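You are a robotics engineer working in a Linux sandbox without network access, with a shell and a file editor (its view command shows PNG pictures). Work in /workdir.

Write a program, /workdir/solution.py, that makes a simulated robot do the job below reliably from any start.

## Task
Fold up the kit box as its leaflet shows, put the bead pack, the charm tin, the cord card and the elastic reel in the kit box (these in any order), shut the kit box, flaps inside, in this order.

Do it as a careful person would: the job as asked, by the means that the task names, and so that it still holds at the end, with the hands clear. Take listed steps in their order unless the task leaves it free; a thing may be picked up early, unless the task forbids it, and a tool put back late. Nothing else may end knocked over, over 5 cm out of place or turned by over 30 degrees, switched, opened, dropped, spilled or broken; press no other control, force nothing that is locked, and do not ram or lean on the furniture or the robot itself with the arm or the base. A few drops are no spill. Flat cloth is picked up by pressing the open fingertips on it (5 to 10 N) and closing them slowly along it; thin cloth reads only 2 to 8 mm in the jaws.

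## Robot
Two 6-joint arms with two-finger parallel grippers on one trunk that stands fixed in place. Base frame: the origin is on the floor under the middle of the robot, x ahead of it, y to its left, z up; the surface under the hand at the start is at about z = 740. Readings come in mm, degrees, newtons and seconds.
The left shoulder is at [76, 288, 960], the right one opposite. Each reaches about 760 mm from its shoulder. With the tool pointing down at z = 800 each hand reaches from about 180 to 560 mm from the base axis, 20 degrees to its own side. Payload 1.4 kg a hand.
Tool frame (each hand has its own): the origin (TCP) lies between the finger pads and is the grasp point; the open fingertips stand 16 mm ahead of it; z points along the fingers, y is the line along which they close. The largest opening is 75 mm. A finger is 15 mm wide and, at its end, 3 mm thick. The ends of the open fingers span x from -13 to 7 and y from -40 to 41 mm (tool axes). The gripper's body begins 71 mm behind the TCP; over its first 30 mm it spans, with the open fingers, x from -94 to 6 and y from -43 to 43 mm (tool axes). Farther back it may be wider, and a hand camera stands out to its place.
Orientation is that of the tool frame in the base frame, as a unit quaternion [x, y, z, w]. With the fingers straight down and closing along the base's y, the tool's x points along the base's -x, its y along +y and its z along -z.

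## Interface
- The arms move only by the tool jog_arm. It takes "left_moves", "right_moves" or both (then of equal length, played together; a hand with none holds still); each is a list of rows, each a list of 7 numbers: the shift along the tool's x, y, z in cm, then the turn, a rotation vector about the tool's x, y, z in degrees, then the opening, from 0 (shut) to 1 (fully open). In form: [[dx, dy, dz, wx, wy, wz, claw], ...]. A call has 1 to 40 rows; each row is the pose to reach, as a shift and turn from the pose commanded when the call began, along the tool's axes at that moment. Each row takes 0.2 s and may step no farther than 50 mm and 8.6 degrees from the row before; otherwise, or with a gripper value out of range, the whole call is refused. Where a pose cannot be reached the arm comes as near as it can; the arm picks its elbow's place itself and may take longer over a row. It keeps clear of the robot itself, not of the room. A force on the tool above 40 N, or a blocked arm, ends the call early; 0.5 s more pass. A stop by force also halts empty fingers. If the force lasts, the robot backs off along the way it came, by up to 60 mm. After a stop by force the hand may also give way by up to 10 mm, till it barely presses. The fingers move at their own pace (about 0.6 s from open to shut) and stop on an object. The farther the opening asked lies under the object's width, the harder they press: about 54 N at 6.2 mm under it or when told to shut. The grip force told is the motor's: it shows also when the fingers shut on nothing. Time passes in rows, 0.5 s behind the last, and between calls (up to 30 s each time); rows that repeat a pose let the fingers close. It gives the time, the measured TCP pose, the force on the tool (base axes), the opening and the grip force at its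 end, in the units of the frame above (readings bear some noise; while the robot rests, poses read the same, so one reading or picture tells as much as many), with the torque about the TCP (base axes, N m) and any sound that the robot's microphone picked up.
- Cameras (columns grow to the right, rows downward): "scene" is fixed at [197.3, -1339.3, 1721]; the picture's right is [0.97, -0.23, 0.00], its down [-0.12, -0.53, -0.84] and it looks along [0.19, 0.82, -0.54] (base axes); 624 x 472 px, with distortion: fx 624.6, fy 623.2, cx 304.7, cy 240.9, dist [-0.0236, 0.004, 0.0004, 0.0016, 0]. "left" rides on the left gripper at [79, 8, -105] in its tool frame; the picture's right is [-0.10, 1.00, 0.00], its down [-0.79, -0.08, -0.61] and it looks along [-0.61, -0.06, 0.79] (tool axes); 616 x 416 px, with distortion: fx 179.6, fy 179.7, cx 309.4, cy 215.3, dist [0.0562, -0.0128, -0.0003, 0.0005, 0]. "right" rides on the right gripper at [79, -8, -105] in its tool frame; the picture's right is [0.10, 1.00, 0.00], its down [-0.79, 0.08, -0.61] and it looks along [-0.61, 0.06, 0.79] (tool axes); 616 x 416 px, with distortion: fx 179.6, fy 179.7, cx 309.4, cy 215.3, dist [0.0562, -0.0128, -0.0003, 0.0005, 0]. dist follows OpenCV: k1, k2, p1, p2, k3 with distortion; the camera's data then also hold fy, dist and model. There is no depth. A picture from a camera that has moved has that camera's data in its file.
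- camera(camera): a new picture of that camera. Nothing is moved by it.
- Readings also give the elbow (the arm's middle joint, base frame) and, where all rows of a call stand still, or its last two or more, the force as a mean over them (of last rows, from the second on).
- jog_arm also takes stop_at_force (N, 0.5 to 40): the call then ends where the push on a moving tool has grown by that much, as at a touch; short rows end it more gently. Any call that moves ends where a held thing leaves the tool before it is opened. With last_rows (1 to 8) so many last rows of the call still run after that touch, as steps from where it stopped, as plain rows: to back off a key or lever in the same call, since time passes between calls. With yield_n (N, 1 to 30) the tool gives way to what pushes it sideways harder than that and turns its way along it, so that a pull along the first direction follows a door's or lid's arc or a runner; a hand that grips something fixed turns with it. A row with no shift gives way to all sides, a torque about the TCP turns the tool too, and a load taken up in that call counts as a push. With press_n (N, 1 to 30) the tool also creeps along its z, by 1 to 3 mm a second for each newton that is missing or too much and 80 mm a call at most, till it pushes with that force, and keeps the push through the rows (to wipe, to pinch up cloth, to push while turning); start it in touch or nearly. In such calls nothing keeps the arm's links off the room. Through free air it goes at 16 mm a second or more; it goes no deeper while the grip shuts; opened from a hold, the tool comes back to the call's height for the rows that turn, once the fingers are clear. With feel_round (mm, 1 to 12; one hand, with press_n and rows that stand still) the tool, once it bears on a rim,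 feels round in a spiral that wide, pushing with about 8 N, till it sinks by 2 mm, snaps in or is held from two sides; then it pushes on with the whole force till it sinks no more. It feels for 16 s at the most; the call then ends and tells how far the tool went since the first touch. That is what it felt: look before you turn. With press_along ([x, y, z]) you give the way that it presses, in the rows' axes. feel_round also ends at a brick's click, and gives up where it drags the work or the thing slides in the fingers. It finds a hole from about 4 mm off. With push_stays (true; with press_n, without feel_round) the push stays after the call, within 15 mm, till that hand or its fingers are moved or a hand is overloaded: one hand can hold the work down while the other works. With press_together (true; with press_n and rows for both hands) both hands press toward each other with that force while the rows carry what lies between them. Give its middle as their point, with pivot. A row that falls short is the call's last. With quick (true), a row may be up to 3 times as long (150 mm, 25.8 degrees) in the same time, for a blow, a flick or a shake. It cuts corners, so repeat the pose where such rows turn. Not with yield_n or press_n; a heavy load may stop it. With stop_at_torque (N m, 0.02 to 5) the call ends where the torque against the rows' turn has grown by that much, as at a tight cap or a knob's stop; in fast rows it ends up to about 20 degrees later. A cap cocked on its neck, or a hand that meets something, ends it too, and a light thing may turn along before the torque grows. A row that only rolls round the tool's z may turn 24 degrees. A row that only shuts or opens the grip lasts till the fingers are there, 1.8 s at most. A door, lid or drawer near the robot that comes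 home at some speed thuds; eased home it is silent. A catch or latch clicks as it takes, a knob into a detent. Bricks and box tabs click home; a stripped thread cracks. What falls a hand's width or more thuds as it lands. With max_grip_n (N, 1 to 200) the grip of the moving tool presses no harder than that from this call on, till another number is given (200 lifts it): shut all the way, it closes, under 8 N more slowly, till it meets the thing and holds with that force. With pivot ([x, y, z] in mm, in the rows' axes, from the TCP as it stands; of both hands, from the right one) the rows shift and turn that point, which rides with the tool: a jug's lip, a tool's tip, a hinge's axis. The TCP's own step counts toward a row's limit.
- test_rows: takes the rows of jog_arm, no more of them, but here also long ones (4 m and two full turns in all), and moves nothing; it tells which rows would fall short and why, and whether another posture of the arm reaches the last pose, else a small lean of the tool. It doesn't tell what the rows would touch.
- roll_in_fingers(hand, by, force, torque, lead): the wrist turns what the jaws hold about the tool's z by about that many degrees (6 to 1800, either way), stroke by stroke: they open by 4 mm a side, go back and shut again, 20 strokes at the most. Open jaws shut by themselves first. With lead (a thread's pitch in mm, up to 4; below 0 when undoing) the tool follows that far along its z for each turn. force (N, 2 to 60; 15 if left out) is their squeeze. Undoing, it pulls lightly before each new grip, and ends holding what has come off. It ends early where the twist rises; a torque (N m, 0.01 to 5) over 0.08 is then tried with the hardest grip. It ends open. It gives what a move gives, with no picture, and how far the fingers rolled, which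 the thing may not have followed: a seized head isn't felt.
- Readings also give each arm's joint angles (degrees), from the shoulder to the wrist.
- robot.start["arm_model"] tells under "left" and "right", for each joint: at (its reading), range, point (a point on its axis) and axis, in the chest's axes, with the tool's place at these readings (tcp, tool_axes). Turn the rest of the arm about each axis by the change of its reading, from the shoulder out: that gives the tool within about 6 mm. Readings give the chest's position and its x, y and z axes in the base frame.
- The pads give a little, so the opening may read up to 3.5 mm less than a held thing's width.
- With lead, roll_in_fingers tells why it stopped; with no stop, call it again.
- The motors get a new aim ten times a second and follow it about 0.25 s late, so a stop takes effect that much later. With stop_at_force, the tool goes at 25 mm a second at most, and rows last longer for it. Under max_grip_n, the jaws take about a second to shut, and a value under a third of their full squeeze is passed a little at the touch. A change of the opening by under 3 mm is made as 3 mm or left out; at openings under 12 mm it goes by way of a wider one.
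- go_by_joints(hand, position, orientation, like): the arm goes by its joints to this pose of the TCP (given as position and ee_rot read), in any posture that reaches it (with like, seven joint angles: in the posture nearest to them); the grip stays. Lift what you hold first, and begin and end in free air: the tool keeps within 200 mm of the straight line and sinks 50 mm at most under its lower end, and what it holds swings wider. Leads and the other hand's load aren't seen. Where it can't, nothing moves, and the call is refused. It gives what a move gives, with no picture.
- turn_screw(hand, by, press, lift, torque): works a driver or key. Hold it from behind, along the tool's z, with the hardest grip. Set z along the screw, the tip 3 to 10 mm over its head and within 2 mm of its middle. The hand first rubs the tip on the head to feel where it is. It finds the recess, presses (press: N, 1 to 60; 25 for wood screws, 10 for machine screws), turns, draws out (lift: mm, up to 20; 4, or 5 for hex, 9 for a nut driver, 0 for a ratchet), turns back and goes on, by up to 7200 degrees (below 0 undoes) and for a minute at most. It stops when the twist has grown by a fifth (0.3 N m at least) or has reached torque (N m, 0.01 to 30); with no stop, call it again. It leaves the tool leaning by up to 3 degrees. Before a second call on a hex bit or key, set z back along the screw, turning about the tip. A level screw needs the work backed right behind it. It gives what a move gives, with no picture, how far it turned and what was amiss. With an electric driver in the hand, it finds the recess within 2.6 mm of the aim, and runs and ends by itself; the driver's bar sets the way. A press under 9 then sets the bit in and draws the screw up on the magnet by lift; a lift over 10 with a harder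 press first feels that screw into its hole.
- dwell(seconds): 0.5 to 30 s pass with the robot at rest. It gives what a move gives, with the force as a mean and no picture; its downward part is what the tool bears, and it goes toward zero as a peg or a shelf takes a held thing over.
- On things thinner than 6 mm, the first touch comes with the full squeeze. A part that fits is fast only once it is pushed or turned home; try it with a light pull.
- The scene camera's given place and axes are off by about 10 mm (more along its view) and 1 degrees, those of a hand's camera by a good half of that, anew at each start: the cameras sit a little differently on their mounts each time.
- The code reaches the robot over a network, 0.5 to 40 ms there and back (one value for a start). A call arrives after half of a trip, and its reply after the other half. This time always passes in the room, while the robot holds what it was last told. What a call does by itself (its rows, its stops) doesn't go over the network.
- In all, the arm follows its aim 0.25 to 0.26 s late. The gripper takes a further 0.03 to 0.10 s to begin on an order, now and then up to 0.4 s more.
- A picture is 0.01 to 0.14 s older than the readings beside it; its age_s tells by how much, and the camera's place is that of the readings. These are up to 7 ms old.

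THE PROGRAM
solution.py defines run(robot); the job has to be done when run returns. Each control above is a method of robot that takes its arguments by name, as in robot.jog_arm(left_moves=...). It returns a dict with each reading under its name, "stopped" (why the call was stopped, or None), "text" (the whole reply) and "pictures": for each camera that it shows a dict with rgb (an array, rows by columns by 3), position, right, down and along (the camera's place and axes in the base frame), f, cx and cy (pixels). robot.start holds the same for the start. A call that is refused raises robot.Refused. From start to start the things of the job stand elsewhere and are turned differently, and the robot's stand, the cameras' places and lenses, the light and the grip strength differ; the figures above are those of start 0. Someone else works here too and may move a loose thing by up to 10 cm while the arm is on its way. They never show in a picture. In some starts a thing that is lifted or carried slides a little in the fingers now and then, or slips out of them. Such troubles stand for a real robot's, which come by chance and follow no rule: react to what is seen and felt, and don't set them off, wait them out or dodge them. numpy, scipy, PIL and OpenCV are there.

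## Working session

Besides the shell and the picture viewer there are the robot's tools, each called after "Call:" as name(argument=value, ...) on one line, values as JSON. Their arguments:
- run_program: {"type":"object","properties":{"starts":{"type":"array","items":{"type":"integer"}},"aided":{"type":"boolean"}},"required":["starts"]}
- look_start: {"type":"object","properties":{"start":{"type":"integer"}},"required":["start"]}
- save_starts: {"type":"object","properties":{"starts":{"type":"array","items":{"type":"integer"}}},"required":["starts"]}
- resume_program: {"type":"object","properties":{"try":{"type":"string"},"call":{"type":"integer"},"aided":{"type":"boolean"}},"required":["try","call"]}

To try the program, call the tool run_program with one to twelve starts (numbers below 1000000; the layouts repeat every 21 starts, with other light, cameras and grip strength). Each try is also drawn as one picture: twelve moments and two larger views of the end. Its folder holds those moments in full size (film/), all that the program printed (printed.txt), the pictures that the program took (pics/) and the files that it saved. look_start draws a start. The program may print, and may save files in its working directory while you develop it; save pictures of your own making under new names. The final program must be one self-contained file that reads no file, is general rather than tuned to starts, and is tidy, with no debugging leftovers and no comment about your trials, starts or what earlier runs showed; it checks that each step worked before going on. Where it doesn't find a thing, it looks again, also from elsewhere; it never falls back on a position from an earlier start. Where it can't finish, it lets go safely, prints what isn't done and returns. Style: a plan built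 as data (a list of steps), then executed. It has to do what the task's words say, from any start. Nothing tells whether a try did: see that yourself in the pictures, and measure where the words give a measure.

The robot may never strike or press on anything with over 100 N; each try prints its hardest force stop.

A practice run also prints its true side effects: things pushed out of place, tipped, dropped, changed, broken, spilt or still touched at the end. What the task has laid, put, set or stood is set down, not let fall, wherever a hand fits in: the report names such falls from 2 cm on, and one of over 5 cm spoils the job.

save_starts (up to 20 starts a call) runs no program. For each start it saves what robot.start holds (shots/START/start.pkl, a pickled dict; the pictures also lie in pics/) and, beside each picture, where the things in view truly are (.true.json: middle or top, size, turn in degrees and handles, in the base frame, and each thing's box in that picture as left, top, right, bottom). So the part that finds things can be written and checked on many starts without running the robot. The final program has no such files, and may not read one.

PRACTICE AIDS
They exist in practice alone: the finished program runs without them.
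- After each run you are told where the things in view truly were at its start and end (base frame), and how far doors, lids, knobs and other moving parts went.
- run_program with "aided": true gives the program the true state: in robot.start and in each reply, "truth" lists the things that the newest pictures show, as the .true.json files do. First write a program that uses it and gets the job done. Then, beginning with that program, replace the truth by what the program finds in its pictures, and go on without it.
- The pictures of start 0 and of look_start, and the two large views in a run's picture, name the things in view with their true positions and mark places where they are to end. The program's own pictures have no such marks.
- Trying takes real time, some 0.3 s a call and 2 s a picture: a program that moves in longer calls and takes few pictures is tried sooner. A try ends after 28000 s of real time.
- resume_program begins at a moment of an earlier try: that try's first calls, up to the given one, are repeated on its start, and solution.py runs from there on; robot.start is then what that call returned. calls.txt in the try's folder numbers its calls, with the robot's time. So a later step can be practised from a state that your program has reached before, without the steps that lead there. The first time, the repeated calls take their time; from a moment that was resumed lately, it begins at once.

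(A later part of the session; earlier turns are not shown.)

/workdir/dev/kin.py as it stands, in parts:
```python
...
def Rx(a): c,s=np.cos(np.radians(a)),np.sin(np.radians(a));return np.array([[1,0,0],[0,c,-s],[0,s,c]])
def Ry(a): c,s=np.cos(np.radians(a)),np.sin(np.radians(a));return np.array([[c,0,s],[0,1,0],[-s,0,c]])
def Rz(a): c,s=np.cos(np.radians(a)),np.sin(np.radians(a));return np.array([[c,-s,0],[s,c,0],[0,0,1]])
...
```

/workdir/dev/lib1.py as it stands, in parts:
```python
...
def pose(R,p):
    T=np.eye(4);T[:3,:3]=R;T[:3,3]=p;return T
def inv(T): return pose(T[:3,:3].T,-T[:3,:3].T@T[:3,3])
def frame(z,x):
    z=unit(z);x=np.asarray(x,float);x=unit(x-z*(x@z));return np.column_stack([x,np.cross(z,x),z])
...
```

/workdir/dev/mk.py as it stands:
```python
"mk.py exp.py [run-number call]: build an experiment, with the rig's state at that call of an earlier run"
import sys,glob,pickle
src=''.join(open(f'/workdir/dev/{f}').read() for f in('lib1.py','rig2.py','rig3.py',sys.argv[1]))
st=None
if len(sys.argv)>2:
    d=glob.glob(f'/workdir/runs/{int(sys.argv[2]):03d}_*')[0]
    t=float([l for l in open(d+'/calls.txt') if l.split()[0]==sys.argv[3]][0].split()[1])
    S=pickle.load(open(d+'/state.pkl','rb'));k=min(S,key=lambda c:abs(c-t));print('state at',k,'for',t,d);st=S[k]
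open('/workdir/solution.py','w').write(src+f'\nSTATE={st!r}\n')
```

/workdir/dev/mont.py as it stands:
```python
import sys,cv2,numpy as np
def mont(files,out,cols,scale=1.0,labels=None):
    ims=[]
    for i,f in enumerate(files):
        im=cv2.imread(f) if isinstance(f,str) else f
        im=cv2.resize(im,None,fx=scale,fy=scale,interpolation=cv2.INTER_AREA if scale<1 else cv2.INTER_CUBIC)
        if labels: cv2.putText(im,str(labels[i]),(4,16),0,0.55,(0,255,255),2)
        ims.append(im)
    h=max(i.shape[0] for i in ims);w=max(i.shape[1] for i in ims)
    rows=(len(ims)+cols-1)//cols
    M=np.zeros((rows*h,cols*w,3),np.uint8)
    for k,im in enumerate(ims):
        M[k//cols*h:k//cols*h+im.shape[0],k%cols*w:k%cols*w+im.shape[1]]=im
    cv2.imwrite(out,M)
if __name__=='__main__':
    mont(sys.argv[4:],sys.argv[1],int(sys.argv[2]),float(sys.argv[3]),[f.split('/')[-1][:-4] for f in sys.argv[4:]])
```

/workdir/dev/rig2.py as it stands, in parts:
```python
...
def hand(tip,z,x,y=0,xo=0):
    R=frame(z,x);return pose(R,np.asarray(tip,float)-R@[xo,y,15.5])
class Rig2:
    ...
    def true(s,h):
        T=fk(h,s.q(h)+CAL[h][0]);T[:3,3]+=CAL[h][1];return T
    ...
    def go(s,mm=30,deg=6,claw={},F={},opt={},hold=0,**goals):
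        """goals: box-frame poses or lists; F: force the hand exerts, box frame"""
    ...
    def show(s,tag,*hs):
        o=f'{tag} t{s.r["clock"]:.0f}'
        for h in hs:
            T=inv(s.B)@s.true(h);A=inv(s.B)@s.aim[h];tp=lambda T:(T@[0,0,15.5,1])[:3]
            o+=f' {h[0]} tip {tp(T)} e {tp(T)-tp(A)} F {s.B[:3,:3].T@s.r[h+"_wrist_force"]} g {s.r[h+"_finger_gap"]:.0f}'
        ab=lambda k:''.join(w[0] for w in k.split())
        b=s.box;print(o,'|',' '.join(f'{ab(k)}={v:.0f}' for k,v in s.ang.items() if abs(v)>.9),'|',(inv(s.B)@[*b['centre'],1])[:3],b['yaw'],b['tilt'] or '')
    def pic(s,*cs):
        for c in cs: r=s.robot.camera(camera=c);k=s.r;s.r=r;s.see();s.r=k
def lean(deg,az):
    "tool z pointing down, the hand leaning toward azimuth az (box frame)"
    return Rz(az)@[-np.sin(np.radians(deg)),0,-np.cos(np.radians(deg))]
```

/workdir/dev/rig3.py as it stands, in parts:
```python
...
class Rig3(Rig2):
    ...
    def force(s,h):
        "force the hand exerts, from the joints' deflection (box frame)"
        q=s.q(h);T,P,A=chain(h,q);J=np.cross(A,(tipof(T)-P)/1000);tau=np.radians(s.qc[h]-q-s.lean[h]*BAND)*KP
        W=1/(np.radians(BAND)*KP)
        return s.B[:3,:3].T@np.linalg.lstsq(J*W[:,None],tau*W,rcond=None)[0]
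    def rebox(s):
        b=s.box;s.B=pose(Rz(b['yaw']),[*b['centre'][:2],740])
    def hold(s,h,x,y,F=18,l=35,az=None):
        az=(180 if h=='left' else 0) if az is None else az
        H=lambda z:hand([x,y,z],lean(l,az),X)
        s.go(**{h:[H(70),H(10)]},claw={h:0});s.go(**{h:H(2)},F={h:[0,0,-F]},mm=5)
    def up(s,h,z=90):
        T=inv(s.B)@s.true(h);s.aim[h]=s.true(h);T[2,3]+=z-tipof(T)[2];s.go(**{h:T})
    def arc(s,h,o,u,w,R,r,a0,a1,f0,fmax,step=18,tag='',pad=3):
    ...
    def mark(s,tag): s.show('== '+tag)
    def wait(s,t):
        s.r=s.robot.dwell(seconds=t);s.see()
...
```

Call:
run_program(starts=[19], aided=true)

```text
start 19: the program ran to its end; ended at 62 s after 48 calls; force stops 0; side effects: kit box is still touched; picture: runs/017_start19/film.png
truly, at the start (base frame, mm): kit box middle [462.0, 67.0, 741.0], turned -93.0 degrees; bead pack middle [333.0, -183.0, 754.0], turned -81.0 degrees; kit box inside top [464.0, 67.0, 743.0], turned -93.0 degrees; charm tin middle [402.0, -173.0, 754.0], turned -81.0 degrees; cord card middle [476.0, -162.0, 754.0], turned -81.0 degrees; elastic reel middle [550.0, -151.0, 754.0], turned -81.0 degrees; beige goods board middle [442.0, -167.0, 743.0], turned -81.0 degrees; kit box inner wall middle [327.0, 74.0, 741.0], turned to 0.0 degrees (shut 90.0, open 0.0); kit box wall top middle [351.0, 73.0, 741.0], turned to -0.0 degrees (shut 90.0, open 0.0); kit box front wall middle [376.0, 72.0, 741.0], turned to -0.0 degrees (shut 90.0, open 0.0); kit box right front ear middle [367.0, -46.0, 741.0], turned to -0.0 degrees (shut 90.0, open 0.0); kit box left front ear middle [381.0, 190.0, 741.0], turned to -0.0 degrees (shut 90.0, open 0.0); kit box right side middle [455.0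, -51.0, 741.0], turned to 0.0 degrees (shut 90.0, open 0.0); kit box left side middle [469.0, 185.0, 741.0], turned to 0.0 degrees (shut 90.0, open 0.0); kit box right back ear middle [540.0, -56.0, 741.0], turned to 0.0 degrees (shut 90.0, open 0.0); kit box back wall middle [548.0, 62.0, 741.0], turned to -0.0 degrees (shut 90.0, open 0.0)
truly, at the end (base frame, mm): kit box middle [442.0, 83.0, 741.0], turned -89.0 degrees; bead pack middle [333.0, -183.0, 754.0], turned -81.0 degrees; kit box inside top [444.0, 83.0, 743.0], turned -89.0 degrees; charm tin middle [402.0, -173.0, 754.0], turned -81.0 degrees; cord card middle [476.0, -162.0, 754.0], turned -81.0 degrees; elastic reel middle [550.0, -151.0, 754.0], turned -81.0 degrees; kit box left side middle [441.0, 187.0, 762.0], turned to 69.2 degrees (shut 90.0, open 0.0); kit box right side middle [444.0, -35.0, 742.0], turned to 0.0 degrees (shut 90.0, open 0.0); kit box front wall middle [357.0, 82.0, 742.0], turned to 0.0 degrees (shut 90.0, open 0.0); kit box back wall middle [528.0, 84.0, 742.0], turned to 0.0 degrees (shut 90.0, open 0.0); kit box left back ear middle [526.0, 189.0, 761.0], turned to -1.1 degrees (shut 90.0, open 0.0); kit box left front ear middle [353.0, 187.0, 761.0], turned to -1.1 degrees (shut 90.0, open 0.0); kit box wall top middle [332.0, 82.0, 742.0], turned to -0.0 degrees (shut 90.0, open 0.0); kit box right front ear middle [356.0, -36.0, 742.0], turned to 0.0 degrees (shut 90.0, open 0.0); kit box right back ear middle [529.0, -33.0, 742.0], turned to 0.2 degrees (shut 90.0, open 0.0); kit box inner wall middle [307.0, 81.0, 742.0], turned to -0.0 degrees (shut 90.0, open 0.0)
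truly, parts that move: kit box inner wall turns from 90 (shut) to 0 (open) degrees: 0 at the start, 0 to 0 on the way, -0 at the end; kit box wall top turns from 90 (shut) to 0 (open) degrees: -0 at the start, -0 to -0 on the way, -0 at the end; kit box front wall turns from 90 (shut) to 0 (open) degrees: -0 at the start, -0 to -0 on the way, 0 at the end; kit box right front ear turns from 90 (shut) to 0 (open) degrees: -0 at the start, -0 to -0 on the way, 0 at the end; kit box left front ear turns from 90 (shut) to 0 (open) degrees: -0 at the start, -1.1 to -0 on the way, -1.1 at the end; kit box right side turns from 90 (shut) to 0 (open) degrees: 0 at the start, 0 to 0 on the way, 0 at the end; kit box left side turns from 90 (shut) to 0 (open) degrees: 0 at the start, 0 to 134.8 on the way, 69.2 at the end; kit box right back ear turns from 90 (shut) to 0 (open) degrees: 0 at the start, 0 to 0.2 on the way, 0.2 at the end
up t9 l tip [-47.6 -25.8  52.3] e [-2.   1.5  2.3] F [ 0.3  0.  -2.1] g 75 |  | [-17.  -19.9   2. ] -89.0 
up10 t18 l tip [-137.8   -5.     7. ] e [ 3.  -5.  -0.8] F [-10.   -4.8  -0.7] g 0 | ls=10 | [-0.  0.  1.] -89.0 
up20 t19 l tip [-135.8   -5.    14.8] e [ 3.  -5.  -0.5] F [-10.8  -2.7  -1.3] g 0 | ls=19 | [-0.  0.  1.] -89.0 
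up30 t20 l tip [-131.6   -5.    23.9] e [ 4.  -5.   1.5] F [-10.3  -5.6   2. ] g 0 | ls=33 | [-0.  0.  1.] -89.0 
L aim35 got26 r36 f3.0 fe1.8 ls=30
L aim51 got50 r35 f4.6 fe4.5 ls=50
L aim75 got82 r33 f5.1 fe4.6 ls=77
L aim107 got110 r32 f4.6 fe4.2 ls=106
L aim135 got139 r30 f4.5 fe3.9 ls=133
L aim143 got142 r30 f4.4 fe6.6 ls=135
== left up t32 | lfe=-1 ls=70 lbe=-1 | [-0.  0.  1.] -89.0 
pinched t39 l tip [-97.7  -2.2  18.6] e [ 1.9 -2.2 -0.1] F [-0.6  0.1  2. ] g 2 | lfe=-1 ls=79 lbe=-1 | [ 3.  -2.1  2. ] -89.0 
tilt20 t40 l tip [-102.3   -1.3   18.1] e [ 0.4 -1.3  0.2] F [-0.2 -3.2  1.7] g 2 | lfe=-1 ls=70 lbe=-1 | [ 3.  -2.1  2. ] -89.0 
tilt30 t41 l tip [-105.4   -2.    16.5] e [ 0.1 -2.  -0.1] F [ 1.1 -1.9  1.8] g 2 | lfe=-1 ls=60 lbe=-1 | [ 2. -2.  2.] -89.0 
tilt40 t42 l tip [-107.7   -1.9   14.9] e [ 0.4 -1.9  0.1] F [ 2.1 -6.4  1.6] g 2 | lfe=-1 ls=50 lbe=-1 | [ 2. -1.  2.] -89.0 
under t43 r tip [126.4   0.5   2.7] e [ 1.4  0.5 -0.3] F [ 2.6 -4.8  2.3] g 0 | lfe=-1 ls=50 lbe=-1 | [ 2. -1.  2.] -89.0 
down t45 l tip [-100.1   -0.5   19.2] e [ 1.1 -0.5  0.8] F [-0.4 -0.4 -1.7] g 2 r tip [126.2   0.5   2.8] e [ 1.2  0.5 -0.2] F [ 2.9 -4.3  1.6] g 0 | lfe=-1 ls=74 lbe=-1 | [ 2. -1.  2.] -89.0 
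off t47 r tip [126.1   0.6   2.8] e [ 1.1  0.6 -0.2] F [ 2.4 -5.3  2. ] g 0 | lfe=-1 ls=69 lbe=-1 | [ 2. -0.  2.] -89.0 
held t50 r tip [123.7   0.7   2.7] e [ 0.7  0.7 -0.3] F [ 2.6 -3.6  1.4] g 0 | lfe=-1 ls=69 lbe=-1 | [-0. -1.  1.] -89.0 
R aim35 got59 r31 f3.0 fe0.5 lfe=-1 ls=69 lbe=-1
R aim84 got85 r30 f0.2 fe0.0 lfe=-1 ls=69 lbe=-1
R aim110 got112 r31 f0.4 fe0.0 lfe=-1 ls=69 lbe=-1
R aim137 got139 r29 f0.6 fe-0.6 lfe=-1 ls=69 lbe=-1
R aim143 got147 r30 f0.7 fe-0.5 lfe=-1 ls=69 lbe=-1
waited t60 | lfe=-1 ls=69 lbe=-1 | [-0. -1.  1.] -89.0 
== right up t62 | lfe=-1 ls=69 lbe=-1 | [-0. -1.  1.] -89.0
```

```bash
cd /workdir
sed -n 20,28p runs/017_start19/calls.txt
cat > dev/e14.py <<'EOF'
def run(robot):
    g=Rig3(robot)
    R=frame(lean(35,180),X)
    g.arc('left',[-96.5,0,1],[-1,0,0],[0,0,1],R,31,140,170,14,20,step=20,tag='L')
    g.up('left',70);g.mark('left up')
    g.up('right',80)
    g.go(right=[hand([170,-40,80],lean(35,0),X),hand([165,-40,8],lean(35,0),X)])
    def pinch(a,z=18):
        M=pose(np.eye(3),[0,113,0])@pose(Rx(-a),[0,0,0])@pose(np.eye(3),[-96.5,-113,1])@pose(Ry(-6),[0,0,0]);return M@hand([0,10,z],[0,0,-1],X)
    g.go(left=pinch(0,70),claw=dict(left=.5));g.go(left=pinch(0));g.go(left=pinch(0),claw=dict(left=0),hold=4);g.show('pinched','left')
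    for a in(5,10):
        g.go(left=pinch(a));g.show(f'tilt{a}','left')
    g.pic('right')
    g.go(right=hand([123,-40,3],lean(35,0),X),mm=10);g.show('under','right')
    g.go(left=pinch(2));g.show('down','left','right')
    g.go(left=pinch(2),claw=dict(left=.5),hold=2);g.go(left=pinch(2,80));g.show('off','right')
    g.hold('left',-30,0,20,l=30);g.show('held','right');g.rebox()
    g.arc('right',[96.5,-35,1],[1,0,0],[0,0,1],frame(lean(35,0),X),31,20,143,3,7,step=25,tag='R')
    g.arc('right',[96.5,-35,1],[1,0,0],[0,0,1],frame(lean(35,0),X),31,140,170,14,20,step=20,tag='R')
    g.up('right',70);g.mark('right up');g.pic('left','right')
EOF
python3 dev/mk.py e14.py 17 25
```

```text
20 27.8 s jog_arm
21 28.9 s jog_arm
22 30.0 s jog_arm
23 30.7 s jog_arm
24 31.7 s jog_arm
25 33.2 s jog_arm
26 35.1 s jog_arm
27 36.6 s jog_arm
28 37.6 s jog_arm
state at 33.2 for 33.2 /workdir/runs/017_start19
```

```bash
cd /workdir; python3 dev/mk.py e14.py 17 23
```

```text
state at 30.7 for 30.7 /workdir/runs/017_start19
```

Call:
resume_program(try="017_start19", call=23, aided=true)

```text
start 19: the program ran to its end; ended at 60 s after 28 calls; force stops 0; side effects: kit box is still touched; picture: runs/018_start19/film.png
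truly, at the start (base frame, mm): kit box middle [462.0, 67.0, 741.0], turned -93.0 degrees; bead pack middle [333.0, -183.0, 754.0], turned -81.0 degrees; kit box inside top [464.0, 67.0, 743.0], turned -93.0 degrees; charm tin middle [402.0, -173.0, 754.0], turned -81.0 degrees; cord card middle [476.0, -162.0, 754.0], turned -81.0 degrees; elastic reel middle [550.0, -151.0, 754.0], turned -81.0 degrees; beige goods board middle [442.0, -167.0, 743.0], turned -81.0 degrees; kit box inner wall middle [327.0, 74.0, 741.0], turned to 0.0 degrees (shut 90.0, open 0.0); kit box wall top middle [351.0, 73.0, 741.0], turned to -0.0 degrees (shut 90.0, open 0.0); kit box front wall middle [376.0, 72.0, 741.0], turned to -0.0 degrees (shut 90.0, open 0.0); kit box right front ear middle [367.0, -46.0, 741.0], turned to -0.0 degrees (shut 90.0, open 0.0); kit box left front ear middle [381.0, 190.0, 741.0], turned to -0.0 degrees (shut 90.0, open 0.0); kit box right side middle [455.0, -51.0, 741.0], turned to 0.0 degrees (shut 90.0, open 0.0); kit box left side middle [469.0, 185.0, 741.0], turned to 0.0 degrees (shut 90.0, open 0.0); kit box right back ear middle [540.0, -56.0, 741.0], turned to 0.0 degrees (shut 90.0, open 0.0); kit box back wall middle [548.0, 62.0, 741.0], turned to -0.0 degrees (shut 90.0, open 0.0)
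truly, at the end (base frame, mm): kit box middle [444.0, 98.0, 741.0], turned -90.0 degrees; bead pack middle [333.0, -183.0, 754.0], turned -81.0 degrees; kit box inside top [445.0, 98.0, 743.0], turned -90.0 degrees; charm tin middle [402.0, -173.0, 754.0], turned -81.0 degrees; cord card middle [476.0, -162.0, 754.0], turned -81.0 degrees; elastic reel middle [550.0, -151.0, 754.0], turned -81.0 degrees; kit box left side middle [445.0, 197.0, 763.0], turned to 85.3 degrees (shut 90.0, open 0.0); kit box front wall middle [358.0, 99.0, 742.0], turned to 0.0 degrees (shut 90.0, open 0.0); kit box back wall middle [530.0, 98.0, 741.0], turned to 0.0 degrees (shut 90.0, open 0.0); kit box right front ear middle [355.0, -19.0, 742.0], turned to 0.0 degrees (shut 90.0, open 0.0); kit box right side middle [443.0, -20.0, 742.0], turned to 0.1 degrees (shut 90.0, open 0.0); kit box wall top middle [333.0, 99.0, 742.0], turned to -0.0 degrees (shut 90.0, open 0.0); kit box left front ear middle [362.0, 212.0, 762.0], turned to -33.9 degrees (shut 90.0, open 0.0); kit box left back ear middle [526.0, 209.0, 762.0], turned to -33.8 degrees (shut 90.0, open 0.0); kit box inner wall middle [309.0, 99.0, 742.0], turned to -0.0 degrees (shut 90.0, open 0.0); kit box right back ear middle [528.0, -20.0, 742.0], turned to 1.2 degrees (shut 90.0, open 0.0)
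truly, parts that move: kit box inner wall turns from 90 (shut) to 0 (open) degrees: 0 at the start, 0 to 0 on the way, -0 at the end; kit box wall top turns from 90 (shut) to 0 (open) degrees: -0 at the start, -0 to -0 on the way, -0 at the end; kit box front wall turns from 90 (shut) to 0 (open) degrees: -0 at the start, -0 to -0 on the way, 0 at the end; kit box right front ear turns from 90 (shut) to 0 (open) degrees: -0 at the start, -0 to -0 on the way, 0 at the end; kit box left front ear turns from 90 (shut) to 0 (open) degrees: -0 at the start, -69.5 to -0 on the way, -33.9 at the end; kit box right side turns from 90 (shut) to 0 (open) degrees: 0 at the start, 0 to 0.2 on the way, 0.1 at the end; kit box left side turns from 90 (shut) to 0 (open) degrees: 0 at the start, 0 to 158.8 on the way, 85.3 at the end; kit box right back ear turns from 90 (shut) to 0 (open) degrees: 0 at the start, 0 to 1.2 on the way, 1.2 at the end
L aim160 got152 r27 f14.0 fe18.3 lfe=-11 ls=141 lbe=-11
L aim170 got157 r26 f15.5 fe21.5 lfe=-22 ls=145 lbe=-22
L aim170 got160 r26 f17.6 fe22.5 lfe=-30 ls=148 lbe=-30
L aim170 got163 r27 f19.3 fe23.2 lfe=-40 ls=150 lbe=-40
L aim170 got172 r27 f20.0 fe21.7 lfe=-70 ls=159 lbe=-70
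== left up t36 | lfe=-34 ls=86 lbe=-34 | [-0.  0.  1.] -89.0 
pinched t44 l tip [-98.7   8.4  15.9] e [-0.3 -1.6 -3. ] F [-0.1  0.7  2.8] g 2 | lfe=-34 ls=84 lbe=-34 | [-1. -2.  1.] -89.0 
tilt5 t45 l tip [-98.5  10.7  25.2] e [-0.1 -1.3 -2.6] F [ -0.1 -10.9   1.4] g 2 | lfe=-34 ls=83 rbe=1 bw=2 lbe=-34 | [ 2. -0. 11.] -89.0 5
tilt10 t46 l tip [-98.8  14.8  35.9] e [-0.4 -0.1 -0.6] F [ -1.7 -11.2   1.2] g 2 | lfe=-34 ls=84 rbe=1 bw=4 lbe=-34 | [ 2.  2. 23.] -90.0 9
under t47 r tip [129.  -39.1  -0.5] e [ 6.   0.9 -3.5] F [ 4.2 -4.9  1.8] g 0 | lfe=-34 ls=83 rbe=1 bw=4 lbe=-34 | [-1.9  3.  21. ] -90.0 9
down t48 l tip [-101.9   10.8   21.3] e [-3.5  0.1 -1.2] F [-0.6  7.4 -1.5] g 2 r tip [127.  -39.9  -0.3] e [ 4.   0.1 -3.3] F [ 1.4 -4.9  1.9] g 0 | lfe=-34 ls=88 rbe=1 bw=1 lbe=-34 | [-5.   0.1 12. ] -89.0 4
off t51 r tip [126.1 -39.9  -0.2] e [ 3.1  0.1 -3.2] F [ 2.3 -4.7  2.4] g 0 | lfe=-34 ls=85 rbe=1 lbe=-34 | [-13.    1.2   2. ] -90.0 
held t53 r tip [125.8 -39.7  -0.1] e [ 2.8  0.3 -3.1] F [ 1.5 -4.2  1.7] g 0 | lfe=-34 ls=85 rbe=1 lbe=-34 | [-13.    1.2   1. ] -90.0 
R aim45 got70 r35 f3.0 fe0.4 lfe=-34 ls=85 rbe=1 lbe=-34
R aim95 got95 r33 f0.0 fe-0.6 lfe=-34 ls=85 rbe=1 lbe=-34
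R aim120 got120 r31 f0.4 fe0.4 lfe=-34 ls=85 rbe=1 lbe=-34
R aim143 got146 r30 f0.8 fe-0.5 lfe=-34 ls=85 rbe=1 lbe=-34
R aim160 got192 r22 f14.0 fe8.0 lfe=-34 ls=85 rbe=1 lbe=-34
== right up t60 | lfe=-34 ls=85 rbe=1 lbe=-34 | [-0.  0.  1.] -90.0
```

```bash
cd /workdir; ls runs/018_start19/pics runs/018_start19/film; python3 dev/mont.py v/a.png 2 1.2 $(ls runs/018_start19/pics/*right.png | tail -2 | head -1) runs/018_start19/film/07*.png
```

```text
runs/018_start19/film:
00_0s.png
01_7s.png
02_13s.png
03_18s.png
04_23s.png
05_29s.png
06_35s.png
07_40s.png
08_45s.png
09_51s.png
10_56s.png
11_60s.png

runs/018_start19/pics:
046_right.json
046_right.png
061_left.json
061_left.png
062_right.json
062_right.png
```

View /workdir/v/a.png

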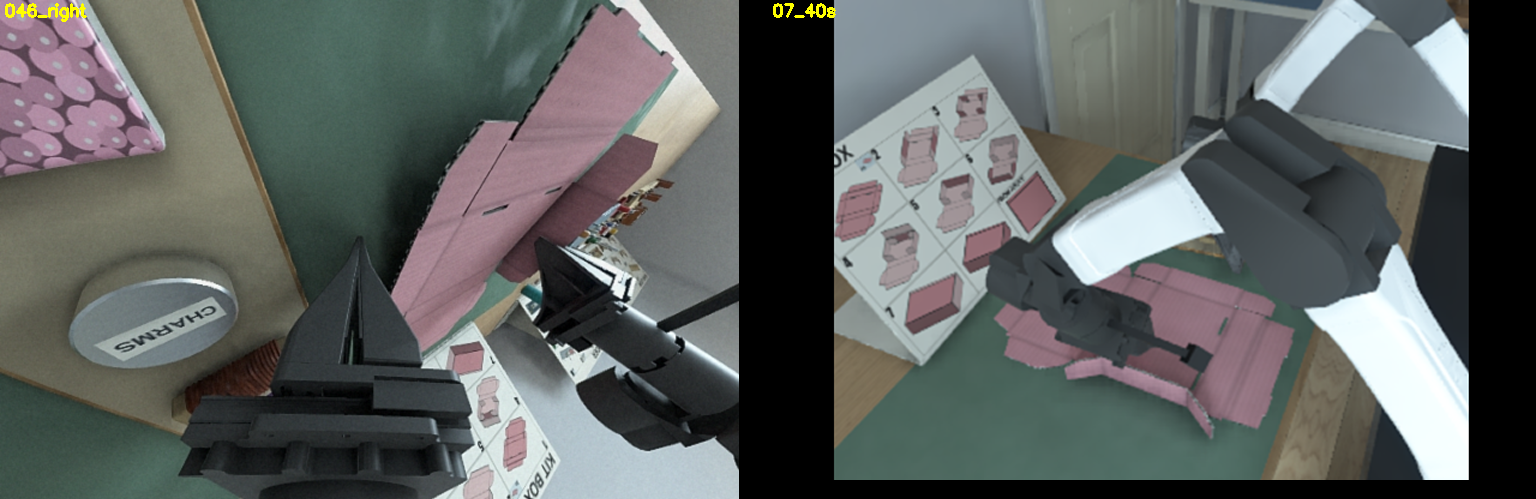

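```bash
cd /workdir
cat > dev/e15.py <<'EOF'
def run(robot):
    g=Rig3(robot)
    g.go(right=hand([150,-30,120],lean(20,0),X),left=hand([-20,0,60],lean(10,230),X),claw=dict(right=0,left=1))
    P=lambda x,y,z,a=0:hand([x,y,z],lean(0,0),Rz(a)@X)
    g.go(left=P(-20,0,10));g.go(left=P(-20,0,2),F=dict(left=[0,0,-12]),mm=5)
    g.go(left=P(-44,-40,2,8),F=dict(left=[-4,-7,-12]),mm=5,hold=2)
    g.go(left=P(-44,-40,2,8),F=dict(left=[0,0,-3]));g.up('left',50);g.rebox()
    g.hold('left',-45,0,22)
    h='right'
    for phi,psi,N in[(0,0,8),(0,25,8),(12,10,5),(12,10,8),(12,10,12),(12,30,8),(22,30,8),(22,15,8),(-10,15,8)]:
        R=Ry(-phi)@Rx(psi)@frame([0,0,-1],X)
        corner=R@[7 if psi>0 else 0,0,15.5]-R[:,1]*np.sign(R[0,1])*3
        L=lambda r,z:pose(R,np.array([r,0,z])-corner)
        g.go(right=[L(152,30),L(150,6)]);g.go(right=L(147,0),F={h:[0,0,-3]},mm=5)
        g.go(right=L(139,0),F={h:[-3,0,-3]},mm=3);g.go(right=L(139,0),F={h:[-N,0,-3]},mm=3)
        c=lambda:(inv(g.B)@g.true(h))[:3,3]+(inv(g.B)@g.true(h))[:3,:3]@R.T@corner
        c0=c();o=f'phi{phi} psi{psi} N{N} start {c0} F{g.force(h)}'
        for z in(4,7,10,12):
            g.go(right=L(96.5+np.sqrt(43**2-z*z),z+c0[2]),F={h:[-N,0,0]},mm=4);d=c()-c0;a=g.ang['right side']
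            o+=f' | dz{d[2]:.1f} edge{43*np.sin(np.radians(a)):.1f}'
            if d[0]<-10: o+=' SLIP';break
        print(o)
        if 'SLIP' not in o: g.go(right=L(139,2),F={h:[-3,0,0]},mm=5);g.go(right=L(152,4))
        else: g.up(h,30)
    g.show('end')
EOF
python3 dev/mk.py e15.py
```

```text
(no output)
```

Call:
run_program(starts=[19], aided=true)

```text
start 19: the program ran to its end; ended at 82 s after 86 calls; force stops 0; side effects: kit box is still touched; picture: runs/019_start19/film.png
truly, at the start (base frame, mm): kit box middle [462.0, 67.0, 741.0], turned -93.0 degrees; bead pack middle [333.0, -183.0, 754.0], turned -81.0 degrees; kit box inside top [464.0, 67.0, 743.0], turned -93.0 degrees; charm tin middle [402.0, -173.0, 754.0], turned -81.0 degrees; cord card middle [476.0, -162.0, 754.0], turned -81.0 degrees; elastic reel middle [550.0, -151.0, 754.0], turned -81.0 degrees; beige goods board middle [442.0, -167.0, 743.0], turned -81.0 degrees; kit box inner wall middle [327.0, 74.0, 741.0], turned to 0.0 degrees (shut 90.0, open 0.0); kit box wall top middle [351.0, 73.0, 741.0], turned to -0.0 degrees (shut 90.0, open 0.0); kit box front wall middle [376.0, 72.0, 741.0], turned to -0.0 degrees (shut 90.0, open 0.0); kit box right front ear middle [367.0, -46.0, 741.0], turned to -0.0 degrees (shut 90.0, open 0.0); kit box left front ear middle [381.0, 190.0, 741.0], turned to -0.0 degrees (shut 90.0, open 0.0); kit box right side middle [455.0, -51.0, 741.0], turned to 0.0 degrees (shut 90.0, open 0.0); kit box left side middle [469.0, 185.0, 741.0], turned to 0.0 degrees (shut 90.0, open 0.0); kit box right back ear middle [540.0, -56.0, 741.0], turned to 0.0 degrees (shut 90.0, open 0.0); kit box back wall middle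 [548.0, 62.0, 741.0], turned to -0.0 degrees (shut 90.0, open 0.0)
truly, at the end (base frame, mm): kit box middle [442.0, 86.0, 741.0], turned -90.0 degrees; bead pack middle [333.0, -183.0, 754.0], turned -81.0 degrees; kit box inside top [444.0, 86.0, 743.0], turned -90.0 degrees; charm tin middle [402.0, -173.0, 754.0], turned -81.0 degrees; cord card middle [476.0, -162.0, 754.0], turned -81.0 degrees; elastic reel middle [550.0, -151.0, 754.0], turned -81.0 degrees; kit box right side middle [442.0, -32.0, 742.0], turned to 1.9 degrees (shut 90.0, open 0.0); kit box left side middle [442.0, 204.0, 742.0], turned to 0.0 degrees (shut 90.0, open 0.0); kit box right front ear middle [354.0, -32.0, 742.0], turned to 0.0 degrees (shut 90.0, open 0.0); kit box front wall middle [356.0, 86.0, 742.0], turned to 0.0 degrees (shut 90.0, open 0.0); kit box left front ear middle [354.0, 204.0, 742.0], turned to 0.0 degrees (shut 90.0, open 0.0); kit box back wall middle [528.0, 86.0, 741.0], turned to 0.0 degrees (shut 90.0, open 0.0); kit box left back ear middle [527.0, 204.0, 742.0], turned to 0.0 degrees (shut 90.0, open 0.0); kit box right back ear middle [527.0, -32.0, 742.0], turned to 0.0 degrees (shut 90.0, open 0.0); kit box wall top middle [331.0, 86.0, 742.0], turned to -0.0 degrees (shut 90.0, open 0.0); kit box inner wall middle [307.0, 85.0, 742.0], turned to -0.0 degrees (shut 90.0, open 0.0)
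truly, parts that move: kit box inner wall turns from 90 (shut) to 0 (open) degrees: 0 at the start, 0 to 0 on the way, -0 at the end; kit box wall top turns from 90 (shut) to 0 (open) degrees: -0 at the start, -0 to -0 on the way, -0 at the end; kit box front wall turns from 90 (shut) to 0 (open) degrees: -0 at the start, -0 to -0 on the way, 0 at the end; kit box right front ear turns from 90 (shut) to 0 (open) degrees: -0 at the start, -0 to -0 on the way, 0 at the end; kit box left front ear turns from 90 (shut) to 0 (open) degrees: -0 at the start, -0 to -0 on the way, 0 at the end; kit box right side turns from 90 (shut) to 0 (open) degrees: 0 at the start, 0 to 15.4 on the way, 1.9 at the end; kit box left side turns from 90 (shut) to 0 (open) degrees: 0 at the start, 0 to 0 on the way, 0 at the end; kit box right back ear turns from 90 (shut) to 0 (open) degrees: 0 at the start, 0 to 0 on the way, 0 at the end
phi0 psi0 N8 start [135.2  -6.1  -1.2] F[-5.1  1.4 -2.8] | dz1.7 edge0.0 | dz7.7 edge5.5 | dz16.8 edge0.1 SLIP
phi0 psi25 N8 start [134.8  -8.4  -1.7] F[-6.1  3.6 -5.8] | dz1.7 edge0.0 | dz6.7 edge4.3 | dz22.0 edge0.5 SLIP
phi12 psi10 N5 start [136.2  -7.4  -1.5] F[-4.5  3.1 -6.1] | dz1.5 edge0.5 | dz6.1 edge3.5 | dz13.4 edge0.6 SLIP
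phi12 psi10 N8 start [135.9  -6.9  -1.5] F[-5.7  2.6 -5.8] | dz1.1 edge0.6 | dz6.9 edge5.5 | dz8.6 edge7.2 | dz9.5 edge7.8
phi12 psi10 N12 start [134.4  -8.2  -1. ] F[-7.3  2.4 -4.6] | dz3.5 edge2.0 | dz10.0 edge8.4 | dz12.3 edge10.3 | dz13.4 edge11.4
phi12 psi30 N8 start [135.8  -6.3  -1.9] F[-5.7  3.  -5. ] | dz1.7 edge0.2 | dz6.6 edge4.6 | dz9.5 edge7.1 | dz10.6 edge7.6
phi22 psi30 N8 start [134.7  -6.9  -2. ] F[-5.4  3.1 -4.5] | dz1.2 edge-0.0 | dz7.0 edge4.9 | dz13.3 edge1.1 SLIP
phi22 psi15 N8 start [135.2  -7.1  -1.6] F[-5.4  2.1 -2.9] | dz2.1 edge2.2 | dz5.9 edge5.1 | dz8.5 edge1.1 SLIP
phi-10 psi15 N8 start [133.1  -6.9  -0.9] F[-4.9  1.6 -2.5] | dz2.1 edge1.1 | dz6.0 edge4.0 | dz21.5 edge1.4 SLIP
end t82 | rs=2 | [-2. -1.  1.] -90.0
```

```bash
cd /workdir
cat > dev/e16.py <<'EOF'
def about(p,R): return pose(np.eye(3),p)@pose(R,[0,0,0])@pose(np.eye(3),-np.array(p))
def run(robot):
    g=Rig3(robot)
    R=frame(lean(35,180),X)
    g.arc('left',[-96.5,0,1],[-1,0,0],[0,0,1],R,31,140,150,12,12,step=20,tag='L');g.wait(10);g.show('waited')
    g.up('left',70);g.mark('left up')
    g.up('right',50)
    g.hold('right',112,0,15,l=40)
    def pinch(a,z=22):
        p=(about([96.5,0,1],Ry(a))@[-96.5,0,1,1])[:3]
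        return pose(Ry(-12+a*.5),p)@hand([0,10,z],[0,0,-1],X)
    g.go(left=pinch(0,70),claw=dict(left=.5));g.go(left=pinch(0));g.go(left=pinch(0),claw=dict(left=0),hold=4);g.show('pinched','left')
    for a in(15,30,40):
        g.go(left=pinch(a));g.show(f'tilt{a}','left')
    g.pic('right')
    g.go(left=[pinch(a) for a in(30,20,14)]);g.show('down','left','right')
    g.up('right',40);g.go(left=pinch(0));g.show('down','left')
    g.go(left=pinch(0),claw=dict(left=.5),hold=2);g.go(left=pinch(0,80));g.show('off','right')
    g.hold('left',-30,0,20,l=30);g.show('held','right');g.rebox()
    R=frame(lean(35,0),X)
    g.go(right=[hand([160,0,40],R[:,2],X),hand([155,0,4],R[:,2],X)]);g.go(right=hand([131,0,2],R[:,2],X),mm=6)
    g.arc('right',[96.5,0,1],[1,0,0],[0,0,1],R,31,10,143,3,7,step=25,tag='R')
    g.arc('right',[96.5,0,1],[1,0,0],[0,0,1],R,31,140,160,17,17,step=20,tag='R')
    g.up('right',70);g.mark('right up');g.pic('left','right')
EOF
python3 dev/mk.py e16.py 17 23
```

```text
state at 30.7 for 30.7 /workdir/runs/017_start19
```

Call:
resume_program(try="017_start19", call=23, aided=true)

```text
start 19: the program ran to its end; ended at 75 s after 34 calls; force stops 0; side effects: kit box is still touched; picture: runs/020_start19/film.png
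truly, at the start (base frame, mm): kit box middle [462.0, 67.0, 741.0], turned -93.0 degrees; bead pack middle [333.0, -183.0, 754.0], turned -81.0 degrees; kit box inside top [464.0, 67.0, 743.0], turned -93.0 degrees; charm tin middle [402.0, -173.0, 754.0], turned -81.0 degrees; cord card middle [476.0, -162.0, 754.0], turned -81.0 degrees; elastic reel middle [550.0, -151.0, 754.0], turned -81.0 degrees; beige goods board middle [442.0, -167.0, 743.0], turned -81.0 degrees; kit box inner wall middle [327.0, 74.0, 741.0], turned to 0.0 degrees (shut 90.0, open 0.0); kit box wall top middle [351.0, 73.0, 741.0], turned to -0.0 degrees (shut 90.0, open 0.0); kit box front wall middle [376.0, 72.0, 741.0], turned to -0.0 degrees (shut 90.0, open 0.0); kit box right front ear middle [367.0, -46.0, 741.0], turned to -0.0 degrees (shut 90.0, open 0.0); kit box left front ear middle [381.0, 190.0, 741.0], turned to -0.0 degrees (shut 90.0, open 0.0); kit box right side middle [455.0, -51.0, 741.0], turned to 0.0 degrees (shut 90.0, open 0.0); kit box left side middle [469.0, 185.0, 741.0], turned to 0.0 degrees (shut 90.0, open 0.0); kit box right back ear middle [540.0, -56.0, 741.0], turned to 0.0 degrees (shut 90.0, open 0.0); kit box back wall middle [548.0, 62.0, 741.0], turned to -0.0 degrees (shut 90.0, open 0.0)
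truly, at the end (base frame, mm): kit box middle [441.0, 83.0, 741.0], turned -89.0 degrees; bead pack middle [333.0, -183.0, 754.0], turned -81.0 degrees; kit box inside top [443.0, 83.0, 743.0], turned -89.0 degrees; charm tin middle [402.0, -173.0, 754.0], turned -81.0 degrees; cord card middle [476.0, -162.0, 754.0], turned -81.0 degrees; elastic reel middle [550.0, -151.0, 754.0], turned -81.0 degrees; kit box left side middle [440.0, 184.0, 763.0], turned to 78.0 degrees (shut 90.0, open 0.0); kit box right side middle [442.0, -21.0, 762.0], turned to 70.7 degrees (shut 90.0, open 0.0); kit box front wall middle [355.0, 82.0, 742.0], turned to 0.6 degrees (shut 90.0, open 0.0); kit box back wall middle [527.0, 84.0, 741.0], turned to 0.0 degrees (shut 90.0, open 0.0); kit box right front ear middle [354.0, -22.0, 762.0], turned to -0.9 degrees (shut 90.0, open 0.0); kit box left front ear middle [352.0, 187.0, 762.0], turned to -8.7 degrees (shut 90.0, open 0.0); kit box left back ear middle [524.0, 188.0, 762.0], turned to -8.7 degrees (shut 90.0, open 0.0); kit box right back ear middle [527.0, -20.0, 762.0], turned to -0.9 degrees (shut 90.0, open 0.0); kit box wall top middle [330.0, 81.0, 742.0], turned to -0.0 degrees (shut 90.0, open 0.0); kit box inner wall middle [306.0, 81.0, 742.0], turned to -0.0 degrees (shut 90.0, open 0.0)
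truly, parts that move: kit box inner wall turns from 90 (shut) to 0 (open) degrees: 0 at the start, 0 to 0 on the way, -0 at the end; kit box wall top turns from 90 (shut) to 0 (open) degrees: -0 at the start, -0 to -0 on the way, -0 at the end; kit box front wall turns from 90 (shut) to 0 (open) degrees: -0 at the start, -0 to 1.7 on the way, 0.6 at the end; kit box right front ear turns from 90 (shut) to 0 (open) degrees: -0 at the start, -4 to 0.1 on the way, -0.9 at the end; kit box left front ear turns from 90 (shut) to 0 (open) degrees: -0 at the start, -22.4 to -0 on the way, -8.7 at the end; kit box right side turns from 90 (shut) to 0 (open) degrees: 0 at the start, 0 to 136.9 on the way, 70.7 at the end; kit box left side turns from 90 (shut) to 0 (open) degrees: 0 at the start, 0 to 144 on the way, 78 at the end; kit box right back ear turns from 90 (shut) to 0 (open) degrees: 0 at the start, -4 to 0.2 on the way, -0.9 at the end
L aim150 got146 r29 f12.0 fe11.5 lfe=-5 ls=137 lbe=-5
L aim150 got150 r29 f12.0 fe14.2 lfe=-12 ls=140 lbe=-12
waited t43 | lfe=-22 ls=144 lbe=-22 | [ 1. -0.  1.] -89.0 
== left up t44 | lfe=-9 ls=87 lbe=-9 | [ 1. -0.  1.] -89.0 
pinched t52 l tip [-99.7   9.3  22.1] e [ 1.4 -0.7 -0.4] F [0.1 0.3 2.7] g 2 | lfe=-9 ls=78 lbe=-9 | [ 2. -2.  1.] -89.0 
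tilt15 t52 l tip [-92.3   8.4  66.6] e [-0.6 -1.6 -6.3] F [-0.4  1.2 -3.9] g 2 | fw=1 lfe=-9 rs=13 ls=72 bw=3 lbe=-9 | [ 4.  -2.1 23. ] -89.0 13
tilt30 t53 l tip [-72.1   7.7 113.9] e [-2.6 -2.3 -5.6] F [-3.4 -5.4 -2.7] g 2 | fw=1 lfe=-9 rs=28 ls=65 bw=7 lbe=-9 | [12.9 -3.2 47. ] -89.0 28
tilt40 t54 l tip [-53.    8.5 140.2] e [-4.8 -1.5 -6.6] F [ -5.9 -11.5  -4.7] g 2 | fw=1 lfe=-9 rs=36 ls=62 bw=10 lbe=-9 | [20.9 -3.4 60. ] -89.0 37
down t56 l tip [-94.5   9.3  65.2] e [-1.8 -0.7 -4.4] F [ 2.6  8.4 -0.1] g 2 r tip [113.7  -3.2  -3. ] e [ 1.7 -3.2 -5. ] F [ 0.2 -0.  16.9] g 0 | fw=2 lfe=-9 rs=13 ls=73 bw=2 lbe=-9 | [ 3.  -2.1 23. ] -89.0 13
down t58 l tip [-100.8    9.1   22.5] e [ 0.3 -0.9 -0.1] F [-0.  -1.2  2.2] g 2 | fw=1 lfe=-9 rs=12 ls=78 lbe=-9 | [ 2. -2.  2.] -89.0 
off t60 r tip [114.6  -2.4  37.8] e [ 0.9  0.8 -2.2] F [-0.1 -0.1 -1.9] g 0 | fw=1 lfe=-9 rs=12 ls=78 lbe=-9 | [ 2. -2.  2.] -89.0 
held t63 r tip [114.6  -2.2  38. ] e [ 0.9  1.  -2. ] F [-0.5  0.1 -2. ] g 0 | fw=1 lfe=-9 rs=12 ls=78 lbe=-9 | [ 2. -2.  1.] -89.0 
R aim35 got32 r37 f3.0 fe3.2 fw=1 lfe=-9 rs=33 ls=78 lbe=-9
R aim57 got49 r36 f3.8 fe4.9 fw=1 lfe=-9 rs=48 ls=78 lbe=-9
R aim74 got81 r35 f5.3 fe4.4 fw=1 lfe=-9 rs=76 ls=78 lbe=-9
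R aim106 got106 r30 f4.8 fe4.6 fw=1 lfe=-9 rs=100 ls=78 lbe=-9
R aim131 got123 r15 f5.2 fe7.7 fw=1 lfe=-9 rs=111 ls=78 lbe=-9
R aim143 got135 r14 f6.6 fe9.5 fw=1 lfe=-9 rs=118 ls=78 lbe=-9
R aim143 got144 r14 f7.0 fe8.7 lfe=-9 rs=128 ls=78 lbe=-9
R aim160 got168 r13 f17.0 fe19.1 rfe=-4 lfe=-9 rs=137 ls=78 rbe=-4 lbe=-9
== right up t75 | lfe=-9 rs=71 ls=78 lbe=-9 | [0. 0. 1.] -89.0
```

```bash
cd /workdir
cat >> dev/rig3.py <<'EOF'
def about(p,R): return pose(np.eye(3),p)@pose(R,[0,0,0])@pose(np.eye(3),-np.array(p))
cs=lambda a:(np.cos(np.radians(a)),np.sin(np.radians(a)))
EOF
cat > dev/e17.py <<'EOF'
def run(robot):
    g=Rig3(robot)
    R=frame(lean(35,0),X)
    g.go(right=[hand([130,0,70],R[:,2],X),hand([118,0,30],R[:,2],X)])
    g.arc('right',[96.5,0,1],[1,0,0],[0,0,1],R,33,70,143,2,7,step=13,tag='R')
    g.arc('right',[96.5,0,1],[1,0,0],[0,0,1],R,31,140,162,16,20,step=10,tag='R')
    g.go(right=[hand([85,0,35],R[:,2],X),hand([110,0,45],R[:,2],X),hand([120,0,80],R[:,2],X)]);g.mark('right up')
    for h,o,s in[('right','left',1),('left','right',-1)]:
        if s<0: g.hold(o,30,0,12,l=32)
        R=frame(lean(25,0 if s>0 else 180),[s,0,0])
        for e,top in((-1,150),(1,170)):
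            c,n=cs(g.ang[h+' side']);O=np.array([s*(96.5+28*c),e*61,1+28*n]);u=np.array([0,e,0]);w=np.array([-s*n,0,c])
            P=lambda a,r=40,dz=0:hand(O+r*(u*cs(a)[0]+w*cs(a)[1])+[0,0,dz],R[:,2],R[:,0])
            g.go(**{h:[P(-50,42,50),P(-50,42)]})
            for a in(30,70,110,top):
                g.go(**{h:[P(b) for b in np.linspace(a-30,a,4)]},mm=10,F={h:1.2*(w*cs(a)[0]-u*cs(a)[1])});g.show(f'ear{a}',h)
            g.go(**{h:[P(top-20),P(top-45),P(top-75),P(top-75,40,50)]},mm=15);g.mark('ear')
        if s>0: g.up(o,80)
    g.pic('left','right')
EOF
tail -4 runs/020_start19/calls.txt;python3 dev/mk.py e17.py 20 55
```

```text
54 73.1 s jog_arm
55 74.6 s jog_arm
56 74.6 s camera
57 74.7 s camera
state at 74.6 for 74.6 /workdir/runs/020_start19
```

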